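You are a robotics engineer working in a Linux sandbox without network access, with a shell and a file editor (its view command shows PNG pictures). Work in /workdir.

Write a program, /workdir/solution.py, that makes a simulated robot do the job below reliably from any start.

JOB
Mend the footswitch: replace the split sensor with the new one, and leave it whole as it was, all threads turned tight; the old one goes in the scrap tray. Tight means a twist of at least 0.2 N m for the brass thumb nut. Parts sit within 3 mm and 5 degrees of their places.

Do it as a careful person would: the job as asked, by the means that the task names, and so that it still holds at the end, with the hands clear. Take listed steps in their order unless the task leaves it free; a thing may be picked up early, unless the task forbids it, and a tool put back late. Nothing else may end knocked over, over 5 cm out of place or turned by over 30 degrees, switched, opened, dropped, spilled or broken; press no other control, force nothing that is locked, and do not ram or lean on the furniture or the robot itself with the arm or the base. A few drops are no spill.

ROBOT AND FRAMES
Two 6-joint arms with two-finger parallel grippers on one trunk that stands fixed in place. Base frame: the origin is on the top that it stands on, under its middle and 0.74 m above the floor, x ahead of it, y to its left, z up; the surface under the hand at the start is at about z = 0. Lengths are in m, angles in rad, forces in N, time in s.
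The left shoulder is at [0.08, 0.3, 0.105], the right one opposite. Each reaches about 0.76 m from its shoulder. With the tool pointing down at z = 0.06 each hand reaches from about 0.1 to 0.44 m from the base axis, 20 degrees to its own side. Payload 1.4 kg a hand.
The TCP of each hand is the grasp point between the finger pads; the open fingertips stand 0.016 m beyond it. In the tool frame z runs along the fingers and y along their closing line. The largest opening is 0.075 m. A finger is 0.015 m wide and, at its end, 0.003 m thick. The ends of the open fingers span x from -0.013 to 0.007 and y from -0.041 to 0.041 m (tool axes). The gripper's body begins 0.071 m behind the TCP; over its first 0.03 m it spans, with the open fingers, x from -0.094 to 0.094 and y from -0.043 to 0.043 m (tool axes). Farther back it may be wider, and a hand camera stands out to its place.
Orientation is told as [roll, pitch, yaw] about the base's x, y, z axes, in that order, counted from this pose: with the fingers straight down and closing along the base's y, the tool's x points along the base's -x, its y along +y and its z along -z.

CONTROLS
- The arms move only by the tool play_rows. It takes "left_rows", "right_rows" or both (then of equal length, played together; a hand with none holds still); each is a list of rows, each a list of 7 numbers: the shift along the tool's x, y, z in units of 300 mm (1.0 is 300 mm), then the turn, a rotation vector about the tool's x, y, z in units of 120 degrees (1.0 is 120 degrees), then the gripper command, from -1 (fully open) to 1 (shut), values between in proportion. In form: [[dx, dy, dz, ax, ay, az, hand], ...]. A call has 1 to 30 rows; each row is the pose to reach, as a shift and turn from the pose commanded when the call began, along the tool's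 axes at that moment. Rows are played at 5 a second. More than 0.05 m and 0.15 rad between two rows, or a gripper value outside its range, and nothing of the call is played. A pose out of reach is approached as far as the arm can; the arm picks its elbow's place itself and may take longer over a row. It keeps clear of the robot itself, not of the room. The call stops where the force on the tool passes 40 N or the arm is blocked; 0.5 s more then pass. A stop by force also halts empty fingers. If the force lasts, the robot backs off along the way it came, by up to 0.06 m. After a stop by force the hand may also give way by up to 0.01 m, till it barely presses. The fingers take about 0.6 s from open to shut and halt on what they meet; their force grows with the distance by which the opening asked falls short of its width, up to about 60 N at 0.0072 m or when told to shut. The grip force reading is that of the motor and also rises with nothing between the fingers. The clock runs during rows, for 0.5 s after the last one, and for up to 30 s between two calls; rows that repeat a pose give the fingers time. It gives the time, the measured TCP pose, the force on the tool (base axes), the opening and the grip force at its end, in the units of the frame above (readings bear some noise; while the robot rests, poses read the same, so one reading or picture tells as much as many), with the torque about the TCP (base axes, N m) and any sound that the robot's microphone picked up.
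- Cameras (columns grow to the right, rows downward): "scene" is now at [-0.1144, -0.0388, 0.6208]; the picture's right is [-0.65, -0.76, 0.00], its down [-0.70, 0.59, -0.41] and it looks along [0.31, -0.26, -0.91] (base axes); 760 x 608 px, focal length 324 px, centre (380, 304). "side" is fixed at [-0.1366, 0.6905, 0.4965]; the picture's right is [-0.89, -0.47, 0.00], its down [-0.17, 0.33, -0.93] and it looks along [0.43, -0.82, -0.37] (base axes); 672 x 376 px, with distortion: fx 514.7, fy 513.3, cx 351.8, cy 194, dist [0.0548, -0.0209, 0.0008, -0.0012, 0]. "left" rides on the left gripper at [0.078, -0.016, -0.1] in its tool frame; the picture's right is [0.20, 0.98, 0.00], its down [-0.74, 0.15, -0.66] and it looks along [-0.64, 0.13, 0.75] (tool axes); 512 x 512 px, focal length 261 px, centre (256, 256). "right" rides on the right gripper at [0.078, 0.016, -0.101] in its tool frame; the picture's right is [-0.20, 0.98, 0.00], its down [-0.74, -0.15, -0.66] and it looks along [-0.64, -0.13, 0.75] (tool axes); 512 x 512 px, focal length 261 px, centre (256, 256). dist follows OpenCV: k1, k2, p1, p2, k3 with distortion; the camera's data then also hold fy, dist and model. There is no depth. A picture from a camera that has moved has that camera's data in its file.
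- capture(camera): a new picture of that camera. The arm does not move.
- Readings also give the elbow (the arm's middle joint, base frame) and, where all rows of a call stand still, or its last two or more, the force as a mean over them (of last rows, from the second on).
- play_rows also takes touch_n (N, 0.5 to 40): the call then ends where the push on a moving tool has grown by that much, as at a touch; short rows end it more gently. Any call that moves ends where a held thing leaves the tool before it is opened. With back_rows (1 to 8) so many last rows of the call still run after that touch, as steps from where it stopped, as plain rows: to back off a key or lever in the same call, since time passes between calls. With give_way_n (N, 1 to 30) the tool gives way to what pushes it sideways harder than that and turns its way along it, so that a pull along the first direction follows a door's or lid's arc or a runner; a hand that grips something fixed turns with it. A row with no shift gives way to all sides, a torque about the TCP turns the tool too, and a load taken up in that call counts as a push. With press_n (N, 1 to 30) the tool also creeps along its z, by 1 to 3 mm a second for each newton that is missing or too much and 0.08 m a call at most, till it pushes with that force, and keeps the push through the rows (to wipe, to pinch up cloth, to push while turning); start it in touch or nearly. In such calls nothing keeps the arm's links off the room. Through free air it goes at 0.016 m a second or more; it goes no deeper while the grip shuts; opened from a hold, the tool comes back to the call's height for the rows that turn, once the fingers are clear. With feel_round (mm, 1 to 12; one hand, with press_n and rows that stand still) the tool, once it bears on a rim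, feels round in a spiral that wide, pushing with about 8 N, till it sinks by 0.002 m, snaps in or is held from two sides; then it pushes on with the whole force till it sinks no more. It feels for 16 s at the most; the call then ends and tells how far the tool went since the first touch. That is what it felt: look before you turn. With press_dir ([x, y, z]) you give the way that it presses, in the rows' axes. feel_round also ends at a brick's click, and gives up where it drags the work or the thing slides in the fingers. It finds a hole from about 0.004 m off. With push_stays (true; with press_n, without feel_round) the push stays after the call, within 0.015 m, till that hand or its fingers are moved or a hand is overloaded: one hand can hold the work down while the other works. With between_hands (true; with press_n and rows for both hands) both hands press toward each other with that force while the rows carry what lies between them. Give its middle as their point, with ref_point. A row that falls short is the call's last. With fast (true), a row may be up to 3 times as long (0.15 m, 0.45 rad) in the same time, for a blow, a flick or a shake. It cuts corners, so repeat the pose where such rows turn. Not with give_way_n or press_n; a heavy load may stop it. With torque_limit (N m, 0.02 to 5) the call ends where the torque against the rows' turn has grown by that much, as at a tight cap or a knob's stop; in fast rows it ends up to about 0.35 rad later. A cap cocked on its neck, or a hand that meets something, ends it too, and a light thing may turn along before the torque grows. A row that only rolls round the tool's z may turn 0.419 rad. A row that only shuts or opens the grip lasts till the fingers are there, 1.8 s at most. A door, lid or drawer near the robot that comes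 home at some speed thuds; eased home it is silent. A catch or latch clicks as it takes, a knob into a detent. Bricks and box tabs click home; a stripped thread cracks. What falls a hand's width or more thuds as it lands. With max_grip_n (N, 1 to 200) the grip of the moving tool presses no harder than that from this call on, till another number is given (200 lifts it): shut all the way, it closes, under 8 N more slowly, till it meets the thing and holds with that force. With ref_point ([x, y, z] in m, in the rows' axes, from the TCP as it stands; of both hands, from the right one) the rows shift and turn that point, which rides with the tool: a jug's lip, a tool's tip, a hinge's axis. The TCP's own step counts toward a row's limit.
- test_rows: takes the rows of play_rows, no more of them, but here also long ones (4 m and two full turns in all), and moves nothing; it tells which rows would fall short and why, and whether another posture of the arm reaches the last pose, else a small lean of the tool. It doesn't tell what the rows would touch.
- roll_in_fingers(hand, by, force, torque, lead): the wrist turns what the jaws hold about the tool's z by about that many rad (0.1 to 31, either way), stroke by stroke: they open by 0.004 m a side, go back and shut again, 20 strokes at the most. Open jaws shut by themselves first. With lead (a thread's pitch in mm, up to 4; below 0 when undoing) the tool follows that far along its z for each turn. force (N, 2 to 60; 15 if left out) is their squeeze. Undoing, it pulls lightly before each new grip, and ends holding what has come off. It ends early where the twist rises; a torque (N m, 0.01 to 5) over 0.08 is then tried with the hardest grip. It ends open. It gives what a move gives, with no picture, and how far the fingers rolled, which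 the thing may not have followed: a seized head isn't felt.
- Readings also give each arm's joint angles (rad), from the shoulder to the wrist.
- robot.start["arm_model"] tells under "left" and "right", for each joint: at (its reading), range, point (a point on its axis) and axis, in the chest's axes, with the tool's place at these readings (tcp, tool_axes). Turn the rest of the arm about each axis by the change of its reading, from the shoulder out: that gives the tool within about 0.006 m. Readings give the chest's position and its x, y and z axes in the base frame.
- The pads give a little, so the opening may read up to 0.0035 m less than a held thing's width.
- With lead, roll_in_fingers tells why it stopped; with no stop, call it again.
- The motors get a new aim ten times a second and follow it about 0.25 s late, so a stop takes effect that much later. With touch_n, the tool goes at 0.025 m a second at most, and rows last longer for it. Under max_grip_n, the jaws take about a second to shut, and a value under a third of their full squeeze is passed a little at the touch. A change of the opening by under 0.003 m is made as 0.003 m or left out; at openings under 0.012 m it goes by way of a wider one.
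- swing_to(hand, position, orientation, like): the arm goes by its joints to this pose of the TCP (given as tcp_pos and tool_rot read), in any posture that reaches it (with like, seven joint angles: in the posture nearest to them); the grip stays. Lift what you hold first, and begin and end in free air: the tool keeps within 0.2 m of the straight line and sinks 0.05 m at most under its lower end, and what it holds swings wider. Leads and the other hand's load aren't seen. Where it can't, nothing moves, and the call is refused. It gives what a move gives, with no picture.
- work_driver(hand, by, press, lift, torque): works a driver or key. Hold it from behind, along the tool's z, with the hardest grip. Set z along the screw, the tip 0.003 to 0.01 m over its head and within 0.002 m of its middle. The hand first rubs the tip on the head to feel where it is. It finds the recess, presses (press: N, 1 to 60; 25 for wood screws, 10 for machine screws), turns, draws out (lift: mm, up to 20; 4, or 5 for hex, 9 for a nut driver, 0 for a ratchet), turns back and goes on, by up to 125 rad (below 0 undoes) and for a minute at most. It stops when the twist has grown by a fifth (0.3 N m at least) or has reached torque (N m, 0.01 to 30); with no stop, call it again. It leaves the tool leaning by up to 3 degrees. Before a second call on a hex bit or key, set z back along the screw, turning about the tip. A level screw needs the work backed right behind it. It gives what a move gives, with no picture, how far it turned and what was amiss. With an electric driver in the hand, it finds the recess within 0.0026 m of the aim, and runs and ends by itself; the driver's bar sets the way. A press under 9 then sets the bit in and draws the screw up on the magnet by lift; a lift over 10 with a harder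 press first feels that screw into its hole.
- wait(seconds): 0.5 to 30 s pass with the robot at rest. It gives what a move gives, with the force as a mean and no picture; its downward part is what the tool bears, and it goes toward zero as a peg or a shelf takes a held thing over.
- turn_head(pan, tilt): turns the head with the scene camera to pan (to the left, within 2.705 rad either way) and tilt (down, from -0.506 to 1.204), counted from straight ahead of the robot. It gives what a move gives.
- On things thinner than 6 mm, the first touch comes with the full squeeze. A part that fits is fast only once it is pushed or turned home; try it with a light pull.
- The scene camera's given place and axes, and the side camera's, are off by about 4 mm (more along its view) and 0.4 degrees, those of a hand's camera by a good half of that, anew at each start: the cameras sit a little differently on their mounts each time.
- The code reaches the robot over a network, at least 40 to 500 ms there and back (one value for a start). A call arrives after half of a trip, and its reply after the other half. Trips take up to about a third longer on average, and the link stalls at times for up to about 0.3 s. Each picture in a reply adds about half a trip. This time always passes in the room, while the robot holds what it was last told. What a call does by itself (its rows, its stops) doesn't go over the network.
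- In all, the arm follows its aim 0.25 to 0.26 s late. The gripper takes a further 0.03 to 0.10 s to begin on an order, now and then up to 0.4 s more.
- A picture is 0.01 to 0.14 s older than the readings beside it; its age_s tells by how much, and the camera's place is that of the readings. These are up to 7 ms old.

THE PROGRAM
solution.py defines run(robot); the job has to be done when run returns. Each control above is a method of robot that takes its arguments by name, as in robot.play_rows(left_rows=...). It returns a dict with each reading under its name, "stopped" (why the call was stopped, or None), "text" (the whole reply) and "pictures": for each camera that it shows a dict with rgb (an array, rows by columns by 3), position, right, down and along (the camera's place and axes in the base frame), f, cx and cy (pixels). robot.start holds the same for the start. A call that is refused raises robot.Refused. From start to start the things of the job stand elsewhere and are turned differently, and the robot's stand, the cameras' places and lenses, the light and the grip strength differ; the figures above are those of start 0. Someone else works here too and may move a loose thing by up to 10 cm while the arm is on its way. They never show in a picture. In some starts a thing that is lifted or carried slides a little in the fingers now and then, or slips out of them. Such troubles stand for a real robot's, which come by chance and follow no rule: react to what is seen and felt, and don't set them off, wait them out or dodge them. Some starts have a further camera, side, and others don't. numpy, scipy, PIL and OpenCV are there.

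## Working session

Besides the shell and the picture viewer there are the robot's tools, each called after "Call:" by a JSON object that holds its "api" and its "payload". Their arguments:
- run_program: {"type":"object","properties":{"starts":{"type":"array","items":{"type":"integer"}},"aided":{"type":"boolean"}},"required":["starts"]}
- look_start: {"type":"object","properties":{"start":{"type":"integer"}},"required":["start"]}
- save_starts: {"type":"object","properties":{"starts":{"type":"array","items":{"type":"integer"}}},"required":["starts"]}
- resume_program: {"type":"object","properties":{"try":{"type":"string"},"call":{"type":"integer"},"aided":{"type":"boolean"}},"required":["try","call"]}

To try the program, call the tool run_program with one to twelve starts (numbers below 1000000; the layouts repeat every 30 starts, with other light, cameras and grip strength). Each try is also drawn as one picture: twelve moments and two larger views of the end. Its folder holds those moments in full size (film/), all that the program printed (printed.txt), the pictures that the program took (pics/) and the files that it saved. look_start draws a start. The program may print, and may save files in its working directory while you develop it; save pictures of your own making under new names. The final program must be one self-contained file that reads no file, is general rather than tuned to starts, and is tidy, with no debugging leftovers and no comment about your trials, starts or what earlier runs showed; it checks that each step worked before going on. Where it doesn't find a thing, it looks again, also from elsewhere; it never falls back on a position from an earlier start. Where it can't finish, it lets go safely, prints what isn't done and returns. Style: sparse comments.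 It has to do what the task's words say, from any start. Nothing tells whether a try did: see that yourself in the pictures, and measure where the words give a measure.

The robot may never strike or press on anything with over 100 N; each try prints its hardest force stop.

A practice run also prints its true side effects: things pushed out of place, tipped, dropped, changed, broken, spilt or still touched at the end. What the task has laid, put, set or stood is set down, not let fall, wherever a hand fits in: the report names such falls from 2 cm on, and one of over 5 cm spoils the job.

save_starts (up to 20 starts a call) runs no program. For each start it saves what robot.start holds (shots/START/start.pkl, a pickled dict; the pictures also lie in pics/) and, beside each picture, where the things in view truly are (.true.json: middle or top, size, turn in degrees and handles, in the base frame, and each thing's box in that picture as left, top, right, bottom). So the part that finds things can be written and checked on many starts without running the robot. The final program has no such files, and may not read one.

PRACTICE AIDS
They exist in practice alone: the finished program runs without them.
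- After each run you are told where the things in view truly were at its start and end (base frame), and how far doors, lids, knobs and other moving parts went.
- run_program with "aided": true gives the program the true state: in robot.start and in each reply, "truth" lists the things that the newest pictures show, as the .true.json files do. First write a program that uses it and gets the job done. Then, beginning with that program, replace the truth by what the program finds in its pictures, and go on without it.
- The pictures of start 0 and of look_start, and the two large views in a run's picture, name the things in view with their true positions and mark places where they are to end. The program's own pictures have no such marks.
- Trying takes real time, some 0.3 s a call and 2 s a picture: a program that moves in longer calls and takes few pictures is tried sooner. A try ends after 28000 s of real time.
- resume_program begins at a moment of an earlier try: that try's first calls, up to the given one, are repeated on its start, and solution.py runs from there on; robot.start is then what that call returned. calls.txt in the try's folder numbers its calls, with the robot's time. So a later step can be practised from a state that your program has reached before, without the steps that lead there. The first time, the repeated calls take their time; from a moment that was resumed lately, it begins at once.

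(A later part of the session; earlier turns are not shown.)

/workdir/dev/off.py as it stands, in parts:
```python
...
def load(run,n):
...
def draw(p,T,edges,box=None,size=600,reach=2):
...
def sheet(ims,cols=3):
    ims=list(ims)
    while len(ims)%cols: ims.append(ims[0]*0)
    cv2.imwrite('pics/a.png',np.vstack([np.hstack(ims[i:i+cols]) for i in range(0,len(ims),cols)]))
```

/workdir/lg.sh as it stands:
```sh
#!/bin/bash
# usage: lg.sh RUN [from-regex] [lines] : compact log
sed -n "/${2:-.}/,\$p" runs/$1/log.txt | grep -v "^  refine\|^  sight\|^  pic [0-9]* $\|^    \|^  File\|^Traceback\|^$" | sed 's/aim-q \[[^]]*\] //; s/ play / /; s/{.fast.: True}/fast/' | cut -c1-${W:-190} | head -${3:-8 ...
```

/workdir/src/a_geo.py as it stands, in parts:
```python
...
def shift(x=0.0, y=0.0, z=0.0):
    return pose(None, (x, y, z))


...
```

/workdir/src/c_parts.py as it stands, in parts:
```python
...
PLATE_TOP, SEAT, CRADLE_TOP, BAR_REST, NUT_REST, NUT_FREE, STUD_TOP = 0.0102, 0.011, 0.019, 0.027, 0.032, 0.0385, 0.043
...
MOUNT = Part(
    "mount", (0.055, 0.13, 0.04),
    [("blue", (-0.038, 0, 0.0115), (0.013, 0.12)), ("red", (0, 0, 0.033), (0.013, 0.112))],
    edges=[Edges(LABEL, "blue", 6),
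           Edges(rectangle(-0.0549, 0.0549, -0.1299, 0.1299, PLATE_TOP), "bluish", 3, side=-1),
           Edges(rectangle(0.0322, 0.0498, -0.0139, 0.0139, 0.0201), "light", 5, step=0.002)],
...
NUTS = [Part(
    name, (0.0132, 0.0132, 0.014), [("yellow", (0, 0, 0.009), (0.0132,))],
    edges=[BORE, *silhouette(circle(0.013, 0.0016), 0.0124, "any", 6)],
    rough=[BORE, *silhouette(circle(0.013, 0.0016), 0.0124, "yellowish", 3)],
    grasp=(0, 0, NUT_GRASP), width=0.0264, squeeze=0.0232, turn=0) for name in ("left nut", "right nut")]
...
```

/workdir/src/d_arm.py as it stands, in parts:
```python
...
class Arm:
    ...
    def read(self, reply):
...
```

Call:
{"api": "run_program", "payload": {"starts": [103,104,105,107,114,116], "aided": true}}

```text
start 103: the program ran to its end; ended at 256 s after 117 calls; force stops 0; side effects: none; picture: runs/018_start103/film.png
truly, at the start (base frame, m): sensor middle [0.265, -0.051, 0.008], turned 92.0 degrees; red pressure bar middle [0.257, -0.29, 0.037], turned -90.0 degrees; brass thumb nut middle [0.257, -0.193, 0.039], turned -90.0 degrees; brass thumb nut middle [0.257, -0.387, 0.039], turned -90.0 degrees; split sensor middle [0.257, -0.29, 0.019], turned -90.0 degrees; scrap tray top [0.244, -0.577, 0.004], turned -112.0 degrees; yellow lead middle [0.344, 0.29, 0.003]; red lead middle [0.344, 0.36, 0.003]; green lead middle [0.344, 0.22, 0.003]; sensor mount middle [0.257, -0.29, 0.022], turned -90.0 degrees; teal t-shirt middle [0.53, -0.166, 0.046], its own corners (two of the hem, then the upper outer ends) [[0.629, -0.209, 0.002], [0.597, -0.19, 0.002], [0.627, -0.127, 0.031], [0.626, -0.14, 0.004]], the middle of its top edge [0.472, -0.145, 0.079], 13% lying open; yellow jack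 plug middle [0.217, 0.312, 0.007], turned -96.0 degrees; yellow jack plug middle [0.217, 0.268, 0.007], turned -114.0 degrees; red jack plug middle [0.217, 0.338, 0.007], turned -95.0 degrees; green jack plug middle [0.217, 0.242, 0.007], turned -111.0 degrees; red jack plug middle [0.217, 0.382, 0.007], turned -95.0 degrees
truly, at the end (base frame, m): sensor middle [0.265, -0.051, 0.008], turned 92.0 degrees; red pressure bar middle [0.334, -0.247, 0.01], turned -90.0 degrees; brass thumb nut middle [0.292, -0.181, 0.018], turned -131.0 degrees; brass thumb nut middle [0.293, -0.399, 0.018], turned -30.0 degrees; split sensor middle [0.244, -0.574, 0.012], turned -110.0 degrees; scrap tray top [0.244, -0.577, 0.004], turned -112.0 degrees; yellow lead middle [0.344, 0.29, 0.003]; sensor mount middle [0.257, -0.29, 0.022], turned -90.0 degrees; red lead middle [0.344, 0.36, 0.003]; green lead middle [0.344, 0.22, 0.003]; yellow jack plug middle [0.217, 0.268, 0.007], turned -114.0 degrees; green jack plug middle [0.217, 0.242, 0.007], turned -111.0 degrees; scrap tray middle [0.244, -0.577, 0.014], turned -112.0 degrees; empty drink can middle [0.052, -0.47, 0.058], turned -15.0 degrees; teal t-shirt middle [0.53, -0.166, 0.046], its own corners (two of the hem, then the upper outer ends) [[0.629, -0.209, 0.002], [0.597, -0.19, 0.002], [0.627, -0.127, 0.031], [0.626, -0.14, 0.004]], the middle of its top edge [0.472, -0.145, 0.079], 13% lying open; footswitch leaflet middle [0.523, -0.585, 0.133], turned -106.0 degrees
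MISHAP the split sensor is not in the tray
Stopped: the split sensor is not to be found within reach. Not done: scrap the split sensor; fit the new sensor; put back the bar; put back and tighten the left nut; put back and tighten the right nut.

start 104: the program ran to its end; ended at 537 s after 308 calls; force stops 0; side effects: none; picture: runs/018_start104/film.png
truly, at the start (base frame, m): sensor middle [0.252, -0.057, 0.008], turned -97.0 degrees; red pressure bar middle [0.257, -0.29, 0.037], turned -90.0 degrees; brass thumb nut middle [0.257, -0.193, 0.039], turned -90.0 degrees; brass thumb nut middle [0.257, -0.387, 0.039], turned -90.0 degrees; split sensor middle [0.257, -0.29, 0.019], turned -90.0 degrees; scrap tray top [0.259, -0.574, 0.004], turned -91.0 degrees; yellow lead middle [0.344, 0.29, 0.003]; red lead middle [0.344, 0.36, 0.003]; green lead middle [0.344, 0.22, 0.003]; sensor mount middle [0.257, -0.29, 0.022], turned -90.0 degrees; teal t-shirt middle [0.53, -0.166, 0.046], its own corners (two of the hem, then the upper outer ends) [[0.629, -0.209, 0.002], [0.597, -0.19, 0.002], [0.627, -0.127, 0.031], [0.626, -0.14, 0.004]], the middle of its top edge [0.472, -0.145, 0.079], 13% lying open; yellow jack plug middle [0.217, 0.312, 0.007], turned -96.0 degrees; yellow jack plug middle [0.217, 0.268, 0.007], turned -114.0 degrees; red jack plug middle [0.217, 0.338, 0.007], turned -95.0 degrees; green jack plug middle [0.217, 0.242, 0.007], turned -111.0 degrees; red jack plug middle [0.217, 0.382, 0.007], turned -95.0 degrees
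truly, at the end (base frame, m): sensor middle [0.256, -0.29, 0.019], turned 90.0 degrees; red pressure bar middle [0.255, -0.289, 0.037], turned -90.0 degrees; brass thumb nut middle [0.256, -0.193, 0.039], turned -166.0 degrees; brass thumb nut middle [0.256, -0.387, 0.039], turned -89.0 degrees; split sensor middle [0.257, -0.573, 0.012], turned -90.0 degrees; scrap tray top [0.259, -0.574, 0.004], turned -91.0 degrees; yellow lead middle [0.344, 0.29, 0.003]; sensor mount middle [0.256, -0.29, 0.022], turned -90.0 degrees; red lead middle [0.344, 0.36, 0.003]; green lead middle [0.344, 0.22, 0.003]; yellow jack plug middle [0.217, 0.312, 0.007], turned -96.0 degrees; yellow jack plug middle [0.217, 0.268, 0.007], turned -114.0 degrees; red jack plug middle [0.217, 0.338, 0.007], turned -95.0 degrees; green jack plug middle [0.217, 0.242, 0.007], turned -111.0 degrees; red jack plug middle [0.217, 0.382, 0.007], turned -95.0 degrees; green jack plug middle [0.217, 0.198, 0.007], turned -101.0 degrees
MISHAP the fingers missed the bar
MISHAP the right nut is tight before it is down

start 105: the program ran to its end; ended at 142 s after 58 calls; force stops 0; side effects: sensor mount was pushed out of place; sensor nut1 is still touched; picture: runs/018_start105/film.png
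truly, at the start (base frame, m): sensor middle [0.214, 0.332, 0.008], turned -108.0 degrees; red pressure bar middle [0.207, 0.06, 0.037], turned -90.0 degrees; brass thumb nut middle [0.207, 0.157, 0.039], turned -90.0 degrees; brass thumb nut middle [0.207, -0.037, 0.039], turned -90.0 degrees; split sensor middle [0.207, 0.06, 0.019], turned -90.0 degrees; scrap tray top [0.202, -0.209, 0.004], turned -78.0 degrees; footswitch leaflet middle [0.494, -0.217, 0.133], turned -95.0 degrees; teal t-shirt middle [0.48, 0.184, 0.046], its own corners (two of the hem, then the upper outer ends) [[0.579, 0.141, 0.002], [0.547, 0.16, 0.002], [0.577, 0.223, 0.031], [0.576, 0.21, 0.004]], the middle of its top edge [0.422, 0.205, 0.079], 13% lying open; scrap tray middle [0.202, -0.209, 0.014], turned -78.0 degrees; green lead middle [0.294, 0.57, 0.003]; sensor mount middle [0.207, 0.06, 0.022], turned -90.0 degrees; green jack plug middle [0.167, 0.548, 0.007], turned -101.0 degrees; blue lead middle [0.294, -0.545, 0.003]; yellow lead middle [0.294, 0.64, 0.003]; blue jack plug middle [0.167, -0.523, 0.007], turned 94.0 degrees; green jack plug middle [0.167, 0.592, 0.007], turned -111.0 degrees
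truly, at the end (base frame, m): sensor middle [0.214, 0.332, 0.008], turned -108.0 degrees; red pressure bar middle [0.273, 0.016, 0.037], turned -143.0 degrees; brass thumb nut middle [0.377, 0.073, 0.018], turned -13.0 degrees; brass thumb nut middle [0.195, -0.043, 0.04], turned 180.0 degrees; split sensor middle [0.272, 0.015, 0.019], turned -143.0 degrees; scrap tray top [0.202, -0.209, 0.004], turned -78.0 degrees; footswitch leaflet middle [0.494, -0.217, 0.133], turned -95.0 degrees; sensor mount middle [0.272, 0.015, 0.022], turned -143.0 degrees; scrap tray middle [0.202, -0.209, 0.014], turned -78.0 degrees; empty drink can middle [0.002, -0.12, 0.058], turned -15.0 degrees; blue lead middle [0.294, -0.545, 0.003]; teal t-shirt middle [0.48, 0.184, 0.046], its own corners (two of the hem, then the upper outer ends) [[0.579, 0.141, 0.002], [0.547, 0.16, 0.002], [0.577, 0.223, 0.031], [0.576, 0.21, 0.004]], the middle of its top edge [0.422, 0.205, 0.079], 13% lying open; blue jack plug middle [0.167, -0.523, 0.007], turned 94.0 degrees; blue jack plug middle [0.167, -0.567, 0.007], turned -94.0 degrees
MISHAP the left arm was stopped
MISHAP a pose is out of the left arm's reach
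MISHAP the right nut is not seen on its stud
MISHAP a pose is out of the left arm's reach
MISHAP a pose is out of the left arm's reach
MISHAP a pose is out of the left arm's reach
MISHAP a pose is out of the left arm's reach
MISHAP a pose is out of the left arm's reach
Stopped: a pose is out of the left arm's reach. Not done: take off the right nut; take off the bar; scrap the split sensor; fit the new sensor; put back the bar; put back and tighten the left nut; put back and tighten the right nut.
MISHAP a pose is out of the left arm's reach
MISHAP a pose is out of the left arm's reach
MISHAP a pose is out of the left arm's reach
MISHAP a pose is out of the left arm's reach
MISHAP a pose is out of the left arm's reach
MISHAP a pose is out of the left arm's reach
MISHAP a pose is out of the left arm's reach
MISHAP a pose is out of the left arm's reach
The hands are not clear: a pose is out of the left arm's reach.

start 107: the program ran to its end; ended at 518 s after 271 calls; force stops 0; side effects: none; picture: runs/018_start107/film.png
truly, at the start (base frame, m): sensor middle [0.238, -0.015, 0.008], turned -103.0 degrees; red pressure bar middle [0.257, -0.29, 0.037], turned -90.0 degrees; brass thumb nut middle [0.257, -0.193, 0.039], turned -90.0 degrees; brass thumb nut middle [0.257, -0.387, 0.039], turned -90.0 degrees; split sensor middle [0.257, -0.29, 0.019], turned -90.0 degrees; scrap tray top [0.242, -0.573, 0.004], turned -90.0 degrees; yellow lead middle [0.344, 0.29, 0.003]; red lead middle [0.344, 0.36, 0.003]; green lead middle [0.344, 0.22, 0.003]; teal t-shirt middle [0.53, -0.166, 0.046], its own corners (two of the hem, then the upper outer ends) [[0.629, -0.209, 0.002], [0.597, -0.19, 0.002], [0.627, -0.127, 0.031], [0.626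, -0.14, 0.004]], the middle of its top edge [0.472, -0.145, 0.079], 13% lying open; sensor mount middle [0.257, -0.29, 0.022], turned -90.0 degrees; yellow jack plug middle [0.217, 0.312, 0.007], turned -96.0 degrees; yellow jack plug middle [0.217, 0.268, 0.007], turned -114.0 degrees; red jack plug middle [0.217, 0.338, 0.007], turned -95.0 degrees; green jack plug middle [0.217, 0.242, 0.007], turned -111.0 degrees; red jack plug middle [0.217, 0.382, 0.007], turned -95.0 degrees
truly, at the end (base frame, m): sensor middle [0.256, -0.289, 0.019], turned 90.0 degrees; red pressure bar middle [0.256, -0.289, 0.037], turned -90.0 degrees; brass thumb nut middle [0.256, -0.193, 0.039], turned -41.0 degrees; brass thumb nut middle [0.256, -0.387, 0.039], turned -68.0 degrees; split sensor middle [0.241, -0.572, 0.012], turned -90.0 degrees; scrap tray top [0.242, -0.573, 0.004], turned -90.0 degrees; yellow lead middle [0.344, 0.29, 0.003]; sensor mount middle [0.256, -0.29, 0.022], turned -90.0 degrees; red lead middle [0.344, 0.36, 0.003]; green lead middle [0.344, 0.22, 0.003]; yellow jack plug middle [0.217, 0.312, 0.007], turned -96.0 degrees; yellow jack plug middle [0.217, 0.268, 0.007], turned -114.0 degrees; red jack plug middle [0.217, 0.338, 0.007], turned -95.0 degrees; green jack plug middle [0.217, 0.242, 0.007], turned -111.0 degrees; red jack plug middle [0.217, 0.382, 0.007], turned -95.0 degrees; green jack plug middle [0.217, 0.198, 0.007], turned -101.0 degrees

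start 114: the program ran to its end; ended at 133 s after 135 calls; force stops 0; side effects: none; picture: runs/018_start114/film.png
truly, at the start (base frame, m): sensor middle [0.234, -0.023, 0.008], turned -29.0 degrees; red pressure bar middle [0.257, -0.34, 0.037], turned -90.0 degrees; brass thumb nut middle [0.257, -0.243, 0.039], turned -90.0 degrees; brass thumb nut middle [0.257, -0.437, 0.039], turned -90.0 degrees; split sensor middle [0.257, -0.34, 0.019], turned -90.0 degrees; scrap tray top [0.259, -0.617, 0.004], turned -102.0 degrees; red lead middle [0.344, 0.31, 0.003]; yellow lead middle [0.344, 0.24, 0.003]; teal t-shirt middle [0.53, -0.216, 0.046], its own corners (two of the hem, then the upper outer ends) [[0.629, -0.259, 0.002], [0.597, -0.24, 0.002], [0.627, -0.177, 0.031], [0.626, -0.19, 0.004]], the middle of its top edge [0.472, -0.195, 0.079], 13% lying open; green lead middle [0.344, 0.17, 0.003]; sensor mount middle [0.257, -0.34, 0.022], turned -90.0 degrees; red jack plug middle [0.217, 0.288, 0.007], turned -95.0 degrees; yellow jack plug middle [0.217, 0.262, 0.007], turned -96.0 degrees; red jack plug middle [0.217, 0.332, 0.007], turned -95.0 degrees; yellow jack plug middle [0.217, 0.218, 0.007], turned -114.0 degrees; green jack plug middle [0.217, 0.192, 0.007], turned -111.0 degrees
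truly, at the end (base frame, m): sensor middle [0.234, -0.023, 0.008], turned -29.0 degrees; red pressure bar middle [0.26, -0.338, 0.037], turned -92.0 degrees; brass thumb nut middle [0.262, -0.241, 0.039], turned -93.0 degrees; brass thumb nut middle [0.257, -0.435, 0.039], turned -91.0 degrees; split sensor middle [0.26, -0.338, 0.019], turned -92.0 degrees; scrap tray top [0.259, -0.617, 0.004], turned -102.0 degrees; red lead middle [0.344, 0.31, 0.003]; sensor mount middle [0.26, -0.338, 0.022], turned -92.0 degrees; yellow lead middle [0.344, 0.24, 0.003]; green lead middle [0.344, 0.17, 0.003]; red jack plug middle [0.217, 0.288, 0.007], turned -95.0 degrees; yellow jack plug middle [0.217, 0.262, 0.007], turned -96.0 degrees; red jack plug middle [0.217, 0.332, 0.007], turned -95.0 degrees; yellow jack plug middle [0.217, 0.218, 0.007], turned -114.0 degrees; green jack plug middle [0.217, 0.192, 0.007], turned -111.0 degrees; green jack plug middle [0.217, 0.148, 0.007], turned -101.0 degrees
MISHAP the left nut is not seen on its stud
MISHAP the left nut slipped out
MISHAP the fingers missed the left nut
MISHAP the fingers missed the left nut
MISHAP the fingers missed the left nut
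MISHAP the fingers missed the left nut
MISHAP the left nut slipped out
MISHAP the fingers missed the left nut
Stopped: the fingers missed the left nut. Not done: take off the left nut; take off the right nut; take off the bar; scrap the split sensor; fit the new sensor; put back the bar; put back and tighten the left nut; put back and tighten the right nut.

start 116: the program ran to its end; ended at 510 s after 325 calls; force stops 0; side effects: none; picture: runs/018_start116/film.png
truly, at the start (base frame, m): sensor middle [0.188, 0.378, 0.008], turned -167.0 degrees; red pressure bar middle [0.207, 0.06, 0.037], turned -90.0 degrees; brass thumb nut middle [0.207, 0.157, 0.039], turned -90.0 degrees; brass thumb nut middle [0.207, -0.037, 0.039], turned -90.0 degrees; split sensor middle [0.207, 0.06, 0.019], turned -90.0 degrees; scrap tray top [0.199, -0.209, 0.004], turned -110.0 degrees; footswitch leaflet middle [0.491, -0.167, 0.133], turned -78.0 degrees; teal t-shirt middle [0.48, 0.184, 0.046], its own corners (two of the hem, then the upper outer ends) [[0.579, 0.141, 0.002], [0.547, 0.16, 0.002], [0.577, 0.223, 0.031], [0.576, 0.21, 0.004]], the middle of its top edge [0.422, 0.205, 0.079], 13% lying open; scrap tray middle [0.199, -0.209, 0.014], turned -110.0 degrees; blue lead middle [0.294, -0.545, 0.003]; green lead middle [0.294, 0.57, 0.003]; sensor mount middle [0.207, 0.06, 0.022], turned -90.0 degrees; blue jack plug middle [0.167, -0.523, 0.007], turned 94.0 degrees; green jack plug middle [0.167, 0.548, 0.007], turned -101.0 degrees; blue jack plug middle [0.167, -0.567, 0.007], turned -94.0 degrees; yellow lead middle [0.294, 0.64, 0.003]
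truly, at the end (base frame, m): sensor middle [0.207, 0.061, 0.019], turned 90.0 degrees; red pressure bar middle [0.206, 0.061, 0.037], turned -90.0 degrees; brass thumb nut middle [0.207, 0.157, 0.039], turned -54.0 degrees; brass thumb nut middle [0.241, -0.046, 0.018], turned 99.0 degrees; split sensor middle [0.197, -0.21, 0.012], turned -110.0 degrees; scrap tray top [0.197, -0.209, 0.004], turned -109.0 degrees; scrap tray middle [0.197, -0.209, 0.014], turned -109.0 degrees; blue lead middle [0.294, -0.545, 0.003]; blue jack plug middle [0.167, -0.523, 0.007], turned 94.0 degrees; green jack plug middle [0.167, 0.548, 0.007], turned -101.0 degrees; green lead middle [0.294, 0.57, 0.003]; blue jack plug middle [0.167, -0.567, 0.007], turned -94.0 degrees; green jack plug middle [0.167, 0.592, 0.007], turned -111.0 degrees; footswitch leaflet middle [0.491, -0.167, 0.133], turned -78.0 degrees; teal t-shirt middle [0.48, 0.184, 0.046], its own corners (two of the hem, then the upper outer ends) [[0.579, 0.141, 0.002], [0.547, 0.16, 0.002], [0.577, 0.223, 0.031], [0.576, 0.21, 0.004]], the middle of its top edge [0.422, 0.205, 0.079], 13% lying open; yellow jack plug middle [0.167, 0.618, 0.007], turned -114.0 degrees
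MISHAP a pose is out of the left arm's reach
MISHAP the left nut is not seen on its stud
MISHAP the fingers missed the left nut
MISHAP the fingers missed the left nut
MISHAP the fingers missed the left nut
MISHAP the left nut slipped out
MISHAP the fingers missed the left nut
MISHAP the fingers missed the left nut
MISHAP the fingers missed the left nut
Stopped: the fingers missed the left nut. Not done: put back and tighten the left nut; put back and tighten the right nut.
```

```bash
cd /workdir; grep checkpoint runs/018_start107/log.txt; W=200 ./lg.sh 018_start103 "checkpoint baroff" 70
```

```text
=== checkpoint survey call 4 sim 10.4 real 29
=== checkpoint undo0 call 31 sim 97.5 real 171
=== checkpoint undo1 call 58 sim 184.0 real 331
=== checkpoint baroff call 75 sim 203.9 real 365
=== checkpoint scrap call 92 sim 224.5 real 404
=== checkpoint new call 117 sim 261.5 real 479
=== checkpoint baron call 155 sim 299.1 real 562
=== checkpoint nut0 call 209 sim 402.4 real 724
=== checkpoint nut1 call 270 sim 513.4 real 867
=== checkpoint baroff call 76 sim 201.9 real 342
  203s r 4  [-1.6 -0.3 88.3|-0.0 -0.3 -90.2] w44.5 F [2.2, 0.8, 1.2] M -0.03 G 0.0  
  spot split sensor [0.0 0.0 11.0|0.0 0.0 0.0] 0.49
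  206s r 3  [-0.1 -0.0 49.2|-0.1 0.1 -90.2] w44.5 F [0.4, -0.3, 0.7] M -0.02 G 0.1  
  spot split sensor [0.8 -0.3 11.0|0.0 0.0 0.0] 0.4
  207s r 2  [-0.8 -0.9 30.1|0.0 -0.1 -89.3] w44.5 F [0.6, -0.3, 0.3] M 0.03 G 0.2  
  209s r 1  [-0.6 -1.0 29.8|-0.1 0.0 -89.5] w18.6 F [-1.0, -0.5, 1.7] M -0.05 G 33.0  
  held [-0.3 0.1 -0.2|0.2 0.0 0.3] 0.57 [-0.2 -0.9 10.5|-0.2 0.1 0.2]
  211s r 7  [-2.4 -1.7 67.2|-0.3 0.0 -89.7] w18.6 F [0.4, 1.0, -1.0] M -0.03 G 32.6  
  pic 23 split sensor [0.254, -0.29, 0.056] yaw -90.0 tilt 0 z [0.048, 0.064]
  held [-0.5 0.1 -0.2|0.2 0.0 0.4] 0.49 [-2.1 -1.1 47.5|-0.1 0.4 0.1]
  214s r 10  [-23.6 -287.6 67.1|-0.2 -0.0 -105.5] w18.6 F [-1.5, 1.7, -1.5] M -0.03 G 32.8  
  spot mount [-70.0 8.0 0.0|0.0 0.0 -24.0] 0.0
  pic 24 split sensor [0.235, -0.576, 0.056] yaw -106.0 tilt 0 z [0.047, 0.064]
  held [-0.4 0.1 -0.2|0.2 0.0 0.3] 0.69 [-23.3 -287.8 47.8|-0.2 0.2 -15.8]
  spot tray [-10.0 -278.0 0.0|0.0 0.0 160.0] 0.47
  216s r 1  [-11.4 -276.7 63.9|-0.4 0.6 -109.7] w18.5 F [1.5, -3.0, -0.6] M 0.01 G 32.4  
  spot mount [-96.0 -12.0 0.0|0.0 0.0 36.0] 0.0
  pic 25 split sensor [0.246, -0.565, 0.052] yaw -110.0 tilt 1 z [0.043, 0.062]
  held [-0.3 0.1 -0.2|0.2 0.0 0.3] 0.6 [-11.2 -276.8 44.6|0.4 0.4 -20.0]
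  spot tray [-12.0 -288.0 0.0|0.0 0.0 160.0] 0.45
  220s r 4  [-14.7 -288.1 31.2|-0.2 0.1 -109.6] w18.5 F [0.8, 0.3, 0.9] M -0.02 G 32.5  
  220s r 1  [-13.7 -286.4 25.5|-0.2 0.3 -109.6] w18.5 F [0.2, 0.1, 0.3] M 0.01 G 32.3  
  221s r 1  [-14.3 -287.0 23.5|-0.2 0.2 -109.9] w18.5 F [-0.4, 0.1, 4.1] M 0.04 G 32.1  
  222s r 1  [-13.8 -288.3 23.2|0.0 0.1 -109.9] w32.5 F [0.3, 0.4, 0.6] M -0.01 G 0.1  
  224s r 6  [-16.5 -287.9 78.4|-0.5 0.4 -109.9] w32.5 F [0.1, 0.9, -2.6] M -0.05 G 0.0  
  spot mount [-62.0 8.0 0.0|0.0 0.0 36.0] 0.0
  spot split sensor [-14.0 -287.2 4.0|0.0 0.0 160.0] 0.29
  spot split sensor [-14.0 -287.2 4.0|0.0 0.0 160.0] 0.29
MISHAP the split sensor is not in the tray
<run_path>.Mishap: the split sensor is not in the tray
  227s r 1  [-16.3 -288.3 79.2|-0.4 0.3 -109.9] w37.5 F [0.6, 0.0, -1.3] M 0.01 G 0.0  
  228s r 1  [-15.1 -285.3 82.5|-0.6 0.4 -110.3] w43.5 F [0.5, 0.9, -2.3] M -0.01 G 0.0  
  spot mount [-18.0 8.0 0.0|0.0 0.0 32.0] 0.0
  spot split sensor [-14.0 -285.2 4.0|0.0 0.0 160.0] 0.27
  spot split sensor [-14.0 -285.2 4.0|0.0 0.0 160.0] 0.27
  spot split sensor None 0
  235s r 8  [-13.3 -286.4 116.1|0.4 0.1 -56.1] w74.5 F [-2.3, 1.1, -0.9] M -0.05 G 0.1  
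  spot mount [14.0 8.0 0.0|0.0 0.0 36.0] 0.0
  spot split sensor [34.0 -152.2 0.0|0.0 0.0 164.0] 0.27
  spot split sensor None 0
  240s r 5  [-14.7 -139.5 114.7|0.1 -0.0 -34.4] w74.5 F [1.8, -1.3, 1.9] M 0.07 G 0.1  
  spot split sensor [79.0 -521.2 0.0|0.0 0.0 0.0] 0.0
  spot split sensor None 0
  245s r 6  [39.5 13.4 116.7|0.4 0.0 5.3] w74.5 F [-1.7, -0.4, -0.2] M 0.03 G 0.1  
  spot split sensor [265.0 -203.2 0.0|0.0 0.0 28.0] 0.0
  spot split sensor None 0
  250s r 9  [-63.0 -216.5 115.1|-0.4 0.1 -56.2] w74.5 F [-1.3, 1.7, -0.5] M 0.01 G 0.0  
  spot mount [-70.0 0.0 0.0|0.0 0.0 36.0] 0.02
  spot split sensor [43.0 -161.2 0.0|0.0 0.0 156.0] 0.13
  spot split sensor None 0
Stopped: the split sensor is not to be found within reach. Not done: scrap the split sensor; fit the new sensor; put back the bar; put back and tighten the left nut; put back and tighten the right nut
  256s r 6  [8.0 -73.6 124.4|0.4 -0.1 -17.3] w74.5 F [-1.5, 0.8, -1.7] M -0.01 G 0.1  
```

```bash
cd /workdir && W=200 ./lg.sh 018_start114 . 60
```

```text
  spot mount [258.0 -332.0 0.0|0.0 0.0 0.0] 0.15
  5s r 7  [212.4 -347.3 124.3|-0.2 -0.3 -17.0] w74.9 F [1.5, -0.5, 1.1] M -0.02 G 0.0  
  spot mount [254.0 -332.0 0.0|0.0 0.0 0.0] 0.63
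  spot new sensor [-15.0 312.0 0.0|0.0 0.0 60.0] 0.94
  spot tray [-624.0 -624.0 0.0|0.0 0.0 92.0] 0.0
  12s r 3  [15.6 -31.9 123.8|-0.1 0.2 -17.1] w74.9 F [-1.3, 0.2, -1.0] M 0.04 G 0.1  
  13s r 2  [1.4 -0.5 124.2|-0.2 -0.0 -8.8] w74.9 F [1.2, -0.1, 0.4] M -0.02 G 0.0  
eye [-1.71  0.01  0.13  0.14 -0.65 -0.84] 134 146
  spot mount [0.0 -10.0 0.0|0.0 0.0 -4.0] 0.64
=== checkpoint survey call 7 sim 13.3 real 27
  19s r 15  [-1.4 97.5 80.6|0.2 0.1 -101.6] w37.8 F [0.9, -0.5, 1.5] M 0.02 G 0.0  
MISHAP the left nut is not seen on its stud
<run_path>.Mishap: the left nut is not seen on its stud
  25s r 28  [0.7 97.4 86.3|-0.1 -0.1 83.7] w37.8 F [1.4, 1.6, -0.1] M -0.04 G 0.0  
  26s r 1  [0.2 97.0 86.7|0.2 0.0 90.0] w37.8 F [0.8, 0.6, 0.1] M -0.03 G 0.1  
  spot left nut [2.0 111.0 10.2|0.0 0.0 0.0] 0.95
  27s r 1  [2.2 111.2 78.7|0.4 0.0 90.0] w37.8 F [1.2, -1.3, 1.6] M 0.03 G 0.0  
  28s r 2  [2.3 109.7 47.5|0.3 0.1 90.1] w37.8 F [-0.1, 0.8, 1.3] M 0.02 G 0.2  
  spot left nut [3.6 112.5 11.0|0.0 0.0 0.0] 0.95
  30s r 2  [1.4 114.1 29.4|0.3 0.1 90.2] w37.8 F [0.1, 0.3, 0.7] M 0.0 G 0.0  
  30s r 1  [0.2 113.7 29.1|0.7 -0.1 90.1] w25.4 F [-0.1, -0.3, 2.3] M 0.04 G 23.3  
  held [0.0 -0.3 -0.5|0.0 0.0 0.0] 0.34 [0.1 112.6 11.0|0.1 -0.7 -179.8]
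  33s r 7  [-1.2 109.8 50.9|1.6 0.7 90.3] w25.4 F [1.1, -3.8, -13.7] M 0.03 G 22.9  
  spot mount [-4.0 16.0 0.0|0.0 0.0 0.0] 0.28
  pic 5 red pressure bar [0.257, -0.343, 0.047] yaw -90.0 tilt 5 z [0.028, 0.067]; brass thumb nut [0.257, -0.247, 0.059] yaw -90.0 tilt 5 z [0.05, 0.067]; brass thumb nut [0.257, -0.44, 0.041] yaw -9
  held [0.9 -0.6 -0.8|-0.7 0.0 -0.0] 0.36 [-0.9 108.9 33.2|1.4 -1.6 -179.8]
  35s r 1  [-0.2 109.1 52.7|1.8 0.6 90.1] w25.4 F [-1.2, -3.3, -13.1] M -0.03 G 22.7  
  37s r 10  [18.4 113.8 64.1|1.5 -0.7 64.4] w24.6 F [-0.3, -0.9, -2.1] M -0.01 G 0.1 stopped in row 5 (right hand): the held thing left the tool; the commanded pose is now the measured one ['stopped i
  38s r 0 restart [18.4 114.5 63.7|1.5 -0.8 64.4] w24.6 F [-0.4, -0.4, 0.7] M -0.02 G 0.1  
MISHAP the left nut slipped out
^^^^^^^^^^^^^^^^^^^^^^^^^^^^^^^^^^^
<run_path>.Mishap: the left nut slipped out
  39s r 1  [18.4 114.5 63.7|1.5 -0.8 64.4] w39.4 F [0.1, 0.1, 0.6] M -0.01 G 0.0  
  40s r 2  [18.0 114.5 79.4|1.6 -0.7 64.5] w39.4 F [-0.4, 0.5, -1.8] M 0.01 G 0.1  
  42s r 7  [19.9 112.5 86.0|0.1 0.1 19.5] w39.4 F [-0.1, 0.1, 0.6] M 0.05 G 0.0  
  spot left nut [12.5 98.0 10.2|0.0 0.0 0.0] 0.97
  43s r 1  [11.6 95.3 78.0|-0.0 0.2 19.3] w39.4 F [0.9, 0.2, 0.4] M -0.05 G 0.1  
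  44s r 3  [11.4 96.8 48.9|-0.0 0.2 19.4] w39.4 F [0.7, -1.0, 4.9] M 0.02 G 0.1  
  spot left nut [16.1 99.4 11.0|0.0 0.0 0.0] 1.0
  46s r 3  [12.2 94.1 77.0|-0.0 0.1 19.1] w39.4 F [-0.5, -0.6, -1.7] M -0.02 G 0.1  
  46s r 1  [17.1 101.8 77.7|-0.1 -0.1 19.6] w39.4 F [-3.1, -0.5, -0.7] M 0.04 G 0.0  
  48s r 3  [16.6 100.6 47.2|-0.1 0.4 19.4] w39.4 F [-0.4, -0.1, 0.3] M -0.02 G 0.1  
  spot left nut [15.9 98.6 10.2|0.0 0.0 0.0] 1.02
  49s r 2  [16.7 99.6 29.6|0.1 0.4 19.4] w39.4 F [0.5, 1.2, 1.0] M -0.02 G 0.1  
  50s r 1  [16.0 102.0 28.3|0.9 0.1 19.2] w23.8 F [0.4, 2.2, 2.3] M -0.02 G 3.2  
MISHAP the fingers missed the left nut
y", line 1126, in attempt
<run_path>.Mishap: the fingers missed the left nut
  51s r 1  [15.8 101.1 28.3|0.4 0.2 19.0] w37.8 F [-0.2, -0.2, 0.4] M -0.04 G 0.0  
  52s r 5  [15.1 101.7 80.1|0.6 0.3 19.2] w37.8 F [0.8, -0.1, -1.4] M 0.02 G 0.1  
  53s r 1  [17.5 98.2 86.2|-0.2 0.1 19.5] w37.8 F [-1.4, -1.4, -2.4] M -0.01 G 0.0  
  spot left nut [11.4 99.7 10.2|0.0 0.0 0.0] 0.97
  55s r 3  [10.3 99.1 48.6|-0.1 -0.1 19.3] w37.8 F [1.5, -0.5, 3.3] M 0.04 G 0.1  
  spot left nut [15.5 100.6 11.0|0.0 0.0 0.0] 1.02
  56s r 3  [9.8 97.0 77.5|-0.1 0.0 19.3] w37.8 F [-0.7, 0.6, -1.1] M 0.02 G 0.1  
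  57s r 1  [18.2 99.9 77.9|0.1 0.1 19.3] w37.8 F [-3.3, -1.7, -1.2] M 0.02 G 0.0  
  58s r 3  [18.5 99.4 47.7|-0.1 0.3 19.2] w37.8 F [0.9, 0.3, 1.7] M 0.02 G 0.0  
  spot left nut [14.4 99.7 10.2|0.0 0.0 0.0] 1.01
  spot left nut [18.4 96.7 0.0|0.0 0.0 0.0] 0.76
  61s r 3  [18.3 96.4 86.4|0.1 0.2 19.1] w37.8 F [0.7, 0.3, -1.0] M 0.01 G 0.1  
```

```bash
cd /workdir && sed -n 1,45p runs/018_start114/log.txt | grep -v play | cut -c1-160; cat > dev/t9.py <<'E'
exec(open('dev/off.py').read())
QUIET=True
ims=[]
for run,n in (('018_start114',1),('018_start114',2),('018_start114',3)):
    p=load(run,n)
    ims.append(draw(p,np.eye(4),MOUNT.edges,box=np.array([0,0,512]),size=640,reach=3))
for run,n in (('018_start114',1),('018_start114',2),('018_start114',3)):
    p=load(run,n)
    ims.append(draw(p,shift(0,.097,NUT_REST),NUTS[0].edges,size=640,reach=3))
sheet(ims)
E
python3 dev/t9.py
```

```text
  spot mount [258.0 -332.0 0.0|0.0 0.0 0.0] 0.15
  spot mount [254.0 -332.0 0.0|0.0 0.0 0.0] 0.63
  spot new sensor [-15.0 312.0 0.0|0.0 0.0 60.0] 0.94
  spot tray [-624.0 -624.0 0.0|0.0 0.0 92.0] 0.0
eye [-1.71  0.01  0.13  0.14 -0.65 -0.84] 134 146
  spot mount [0.0 -10.0 0.0|0.0 0.0 -4.0] 0.64
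  sight [-2.0 6.8 125.2|1.3 -0.8 -3.2] was [1.4 -0.5 124.2|-0.2 -0.0 -8.8] (314, 364)
  pic 0 
=== checkpoint survey call 7 sim 13.3 real 27
  sight [3.9 100.2 80.8|0.4 0.2 -101.7] was [-1.4 97.5 80.6|0.2 0.1 -101.6] (166, 275)
  pic 1 
  refine [0.1 96.8 36.2|0.0 0.0 -0.0] 18 56
MISHAP the left nut is not seen on its stud
Traceback (most recent call last):
  File "solution.py", line 1126, in attempt
    return step(*args)
  File "solution.py", line 1162, in take_off
    z = self.straddle(nut, low)
  File "solution.py", line 1152, in straddle
    z = self.nut_height(nut, arm.hover(downward(0, y, 0.08, yaw), CLEAR))
  File "solution.py", line 1140, in nut_height
    raise Mishap("the %s is not seen on its stud" % nut.name)
<run_path>.Mishap: the left nut is not seen on its stud

  sight [5.6 97.7 87.1|0.4 0.5 89.9] was [0.2 97.0 86.7|0.2 0.0 90.0] (178, 214)
  pic 2 
  refine [-0.0 97.0 9.4|-0.0 0.0 0.0] 8 56
  spot left nut [2.0 111.0 10.2|0.0 0.0 0.0] 0.95
  refine [1.7 110.5 10.8|0.4 0.4 -180.0] 22 56
  refine [1.6 110.5 11.0|0.0 0.0 180.0] 25 56
  sight [1.7 110.1 47.7|0.6 0.3 90.6] was [2.3 109.7 47.5|0.3 0.1 90.1] (137, 158)
  pic 3 
  spot left nut [3.6 112.5 11.0|0.0 0.0 0.0] 0.95
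  refine [2.8 111.6 12.8|0.5 -0.0 180.0] 21 56
  refine [3.1 112.7 11.0|-0.0 -0.0 180.0] 17 56
```

View /workdir/pics/a.png

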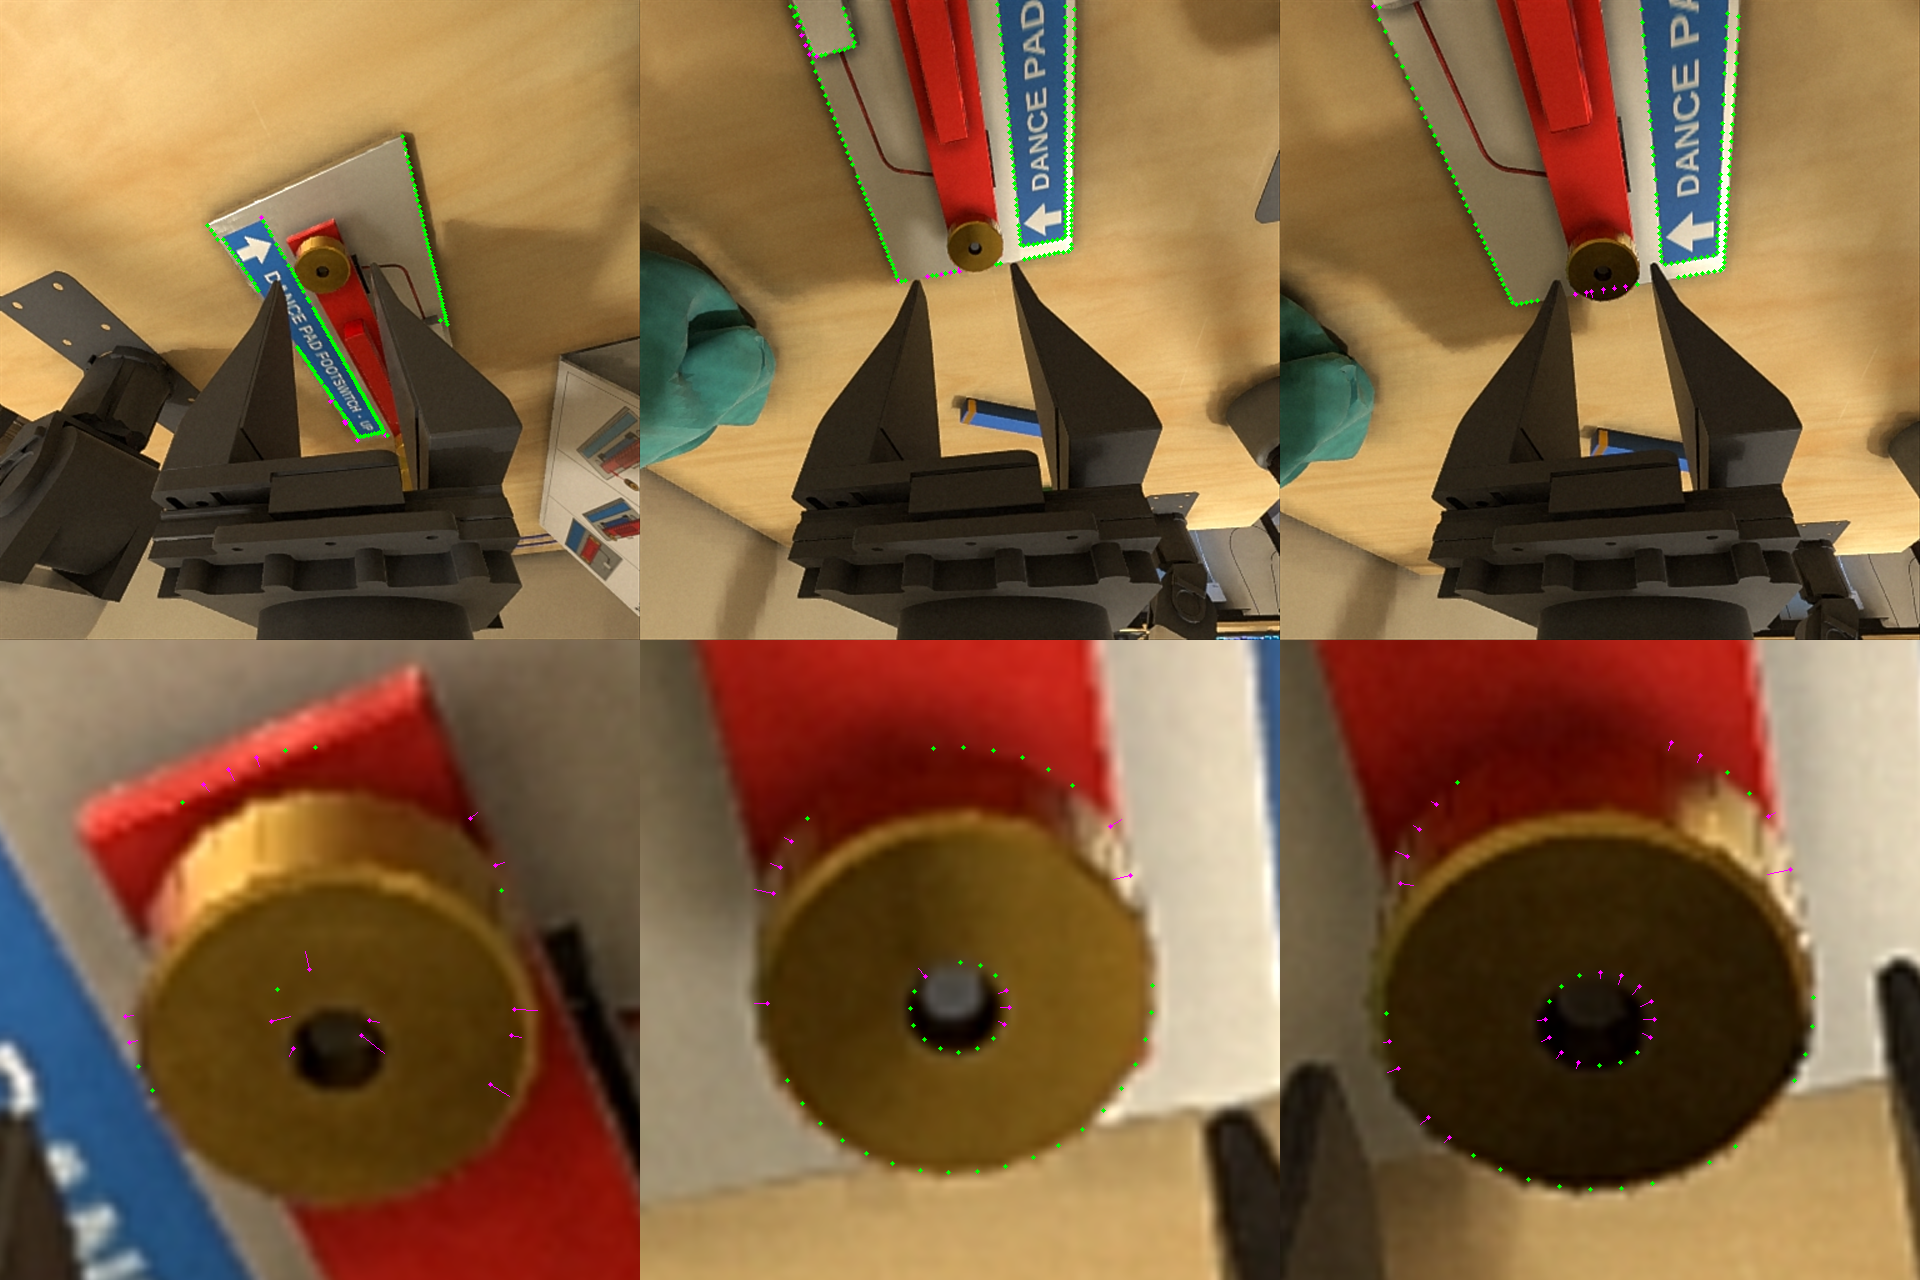

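```bash
cd /workdir && W=210 ./lg.sh 018_start105 "checkpoint undo0" 50; grep -n "sight" runs/018_start105/log.txt | tail -22 | cut -c1-140
```

```text
=== checkpoint undo0 call 31 sim 97.7 real 166
  103s l 23  [-1.7 -96.3 81.1|-0.0 0.1 173.5] w39.0 F [-0.7, -0.1, 0.2] M 0.03 G 0.1  
  105s l 3  [-0.6 -96.5 51.5|0.0 -0.2 173.9] w39.0 F [0.2, 0.3, 1.3] M 0.01 G 0.1  
  112s l 27 fast [-2.9 -83.6 47.8|-2.0 -1.5 178.6] w40.1 F [-0.8, -1.8, 0.6] M 0.82 G 20.9  
  114s l 27 fast [2.2 -98.3 51.2|-0.0 -0.5 -60.4] w23.8 F [1.2, -1.1, -0.4] M -0.02 G 0.1 stopped in row 8 (left hand): the held thing left the tool; the commanded pose is now the measured one ['stopped in row 
  115s l 0 restart [2.0 -98.7 51.1|-0.0 -0.5 -60.5] w23.8 F [-0.5, -0.1, 0.5] M 0.01 G 0.0  
MISHAP the left arm was stopped
_GRASP, low, high,
<run_path>.Mishap: the left arm was stopped
  116s l 3  [1.7 -98.0 77.0|-0.0 0.1 -60.6] w37.6 F [-0.9, 0.7, -1.1] M 0.01 G 0.0  
  121s l 19  [1.1 -96.8 78.1|-0.2 -0.2 174.0] w37.6 F [-0.3, -1.8, -0.2] M 0.03 G 0.0  
  spot mount [86.0 -8.0 0.0|0.0 0.0 -44.0] 0.26
MISHAP a pose is out of the left arm's reach
^^^^^^^^^^^^^^^^^^^^^^^^^^^^^^^
<run_path>.Mishap: a pose is out of the left arm's reach
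  124s l 2  [-0.6 -96.4 79.0|-0.1 0.0 -137.1] w37.6 F [0.2, -2.8, 0.6] M -0.01 G 0.0  
MISHAP the right nut is not seen on its stud
<run_path>.Mishap: the right nut is not seen on its stud
  126s l 7  [-0.9 -96.7 86.4|-0.2 -0.3 -89.8] w37.6 F [0.0, 2.9, -1.4] M -0.01 G 0.1  
  spot right nut None 0
  spot right nut [4.0 -55.0 10.2|0.0 0.0 0.0] 0.95
  129s l 7  [0.1 -48.2 99.7|0.2 0.1 -44.8] w37.6 F [0.0, 3.1, -1.5] M 0.0 G 0.0  
  spot right nut [2.6 -51.5 32.0|0.0 0.0 0.0] 0.9
  131s l 3  [0.8 -51.2 68.7|0.0 -0.1 -45.3] w37.6 F [0.6, -1.1, 1.2] M 0.01 G 0.1  
  spot right nut [2.8 -51.9 32.0|0.0 0.0 0.0] 0.9
  132s l 2  [1.0 -51.0 51.6|0.1 -0.2 -45.1] w37.6 F [0.5, 0.0, 0.4] M -0.02 G 0.1  
  133s l 1  [0.9 -51.1 51.2|0.1 -0.1 -45.1] w25.3 F [0.6, 0.1, 1.5] M -0.03 G 19.8  
  held [-0.1 -0.4 1.0|-0.0 -0.0 0.0] 0.71 [1.1 -50.8 32.0|-0.2 -0.1 44.9]
  135s l 4  [0.2 -50.1 52.6|-0.1 0.2 -45.1] w25.3 F [-1.6, 4.6, -12.0] M 0.0 G 19.2  
  held [-0.2 -0.4 1.0|-0.0 -0.0 0.0] 0.76 [1.0 -50.2 32.4|-0.0 -0.1 44.8]
  137s l 1  [1.4 -50.6 51.8|-0.4 0.5 -45.2] w25.3 F [-1.0, 3.9, -10.9] M 0.04 G 18.8  
  138s l 5  [16.6 -69.7 53.8|5.8 9.0 -15.0] w25.6 F [7.2, 6.3, -4.3] M -0.02 G 21.0  
  spot mount [6.0 30.0 0.0|0.0 0.0 4.0] 0.53
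  held [-0.3 -2.1 2.7|4.8 -0.1 -0.0] 0.57 [0.1 -62.2 32.9|4.5 -6.0 71.2]
  142s l 5  [6.0 -63.7 54.5|6.6 10.3 -17.4] w25.5 F [0.5, -0.3, -5.5] M -0.01 G 20.6  
MISHAP a pose is out of the left arm's reach
, line 1056, in put_down
<run_path>.Mishap: a pose is out of the left arm's reach
MISHAP a pose is out of the left arm's reach
:
<run_path>.Mishap: a pose is out of the left arm's reach
MISHAP a pose is out of the left arm's reach
:
<run_path>.Mishap: a pose is out of the left arm's reach
MISHAP a pose is out of the left arm's reach
:
<run_path>.Mishap: a pose is out of the left arm's reach
MISHAP a pose is out of the left arm's reach
:
<run_path>.Mishap: a pose is out of the left arm's reach
16:  sight [0.1 98.0 50.5|-0.2 -0.2 -165.9] was [-0.9 97.5 50.6|-0.3 -0.2 -166.1] (93, 150)
21:  sight [-2.0 96.0 52.5|0.2 -0.2 -166.4] was [-1.8 96.4 52.4|0.2 -0.2 -166.3] (94, 157)
28:  sight [-0.8 95.9 55.4|0.2 -0.3 -166.3] was [-0.3 96.2 55.5|0.2 -0.3 -166.1] (96, 157)
36:  sight [0.8 96.3 57.7|-0.1 -0.1 -41.5] was [1.2 96.6 57.4|-0.0 -0.1 -41.4] (196, 198)
42:  sight [0.1 96.8 67.4|-0.2 -0.2 -41.6] was [-0.4 96.9 66.9|-0.3 -0.1 -41.7] (198, 208)
48:  sight [34.7 111.6 66.8|-0.0 -2.0 -29.8] was [35.8 111.5 66.7|0.0 -2.1 -29.6] (199, 249)
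60:  sight [-0.1 -95.0 77.5|-0.7 -0.2 174.0] was [-1.7 -96.3 81.1|-0.0 0.1 173.5] (181, 214)
64:  sight [-0.6 -96.9 51.9|0.1 -0.1 173.8] was [-0.6 -96.5 51.5|0.0 -0.2 173.9] (139, 175)
84:  sight [1.0 -97.1 78.2|-0.1 -0.2 174.0] was [1.1 -96.8 78.1|-0.2 -0.2 174.0] (5, 211)
85:  sight [1.0 -97.1 78.2|-0.1 -0.2 174.0] was [1.1 -96.8 78.1|-0.2 -0.2 174.0] (5, 211)
86:  sight [1.0 -97.1 78.3|-0.1 -0.2 174.0] was [1.1 -96.8 78.1|-0.2 -0.2 174.0] (5, 211)
88:  sight [13.6 -52.1 77.8|-0.3 -0.3 -130.0] was [1.1 -96.8 78.1|-0.2 -0.2 174.0] (150, 286)
103:  sight [-0.3 -95.9 78.2|-0.3 -0.0 -137.0] was [-0.6 -96.4 79.0|-0.1 0.0 -137.1] (115, 200)
119:  sight [-0.9 -96.9 86.8|-0.2 -0.3 -89.9] was [-0.9 -96.7 86.4|-0.2 -0.3 -89.8] (86, 213)
127:  sight [0.2 -48.3 100.6|0.3 -0.1 -44.9] was [0.1 -48.2 99.7|0.2 0.1 -44.8] (130, 274)
133:  sight [0.5 -49.7 67.8|-0.1 0.0 -45.0] was [0.8 -51.2 68.7|0.0 -0.1 -45.3] (115, 247)
140:  sight [1.2 -51.2 51.4|0.1 -0.2 -45.1] was [0.9 -51.1 51.2|0.1 -0.1 -45.1] (108, 235)
146:  sight [1.2 -50.7 51.9|0.1 -0.0 -45.2] was [0.2 -50.1 52.6|-0.1 0.2 -45.1] (105, 235)
153:  sight [12.2 -66.5 52.0|5.7 10.2 -14.7] was [16.6 -69.7 53.8|5.8 9.0 -15.0] (28, 346)
154:  sight [16.9 -67.7 54.1|5.9 9.0 -14.9] was [16.6 -69.7 53.8|5.8 9.0 -15.0] (12, 347)
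155:  sight [12.2 -66.4 51.7|5.7 10.2 -14.6] was [16.6 -69.7 53.8|5.8 9.0 -15.0] (30, 346)
157:  sight [4.3 -66.3 53.6|6.2 9.2 -17.8] was [16.6 -69.7 53.8|5.8 9.0 -15.0] (151, 276)
```

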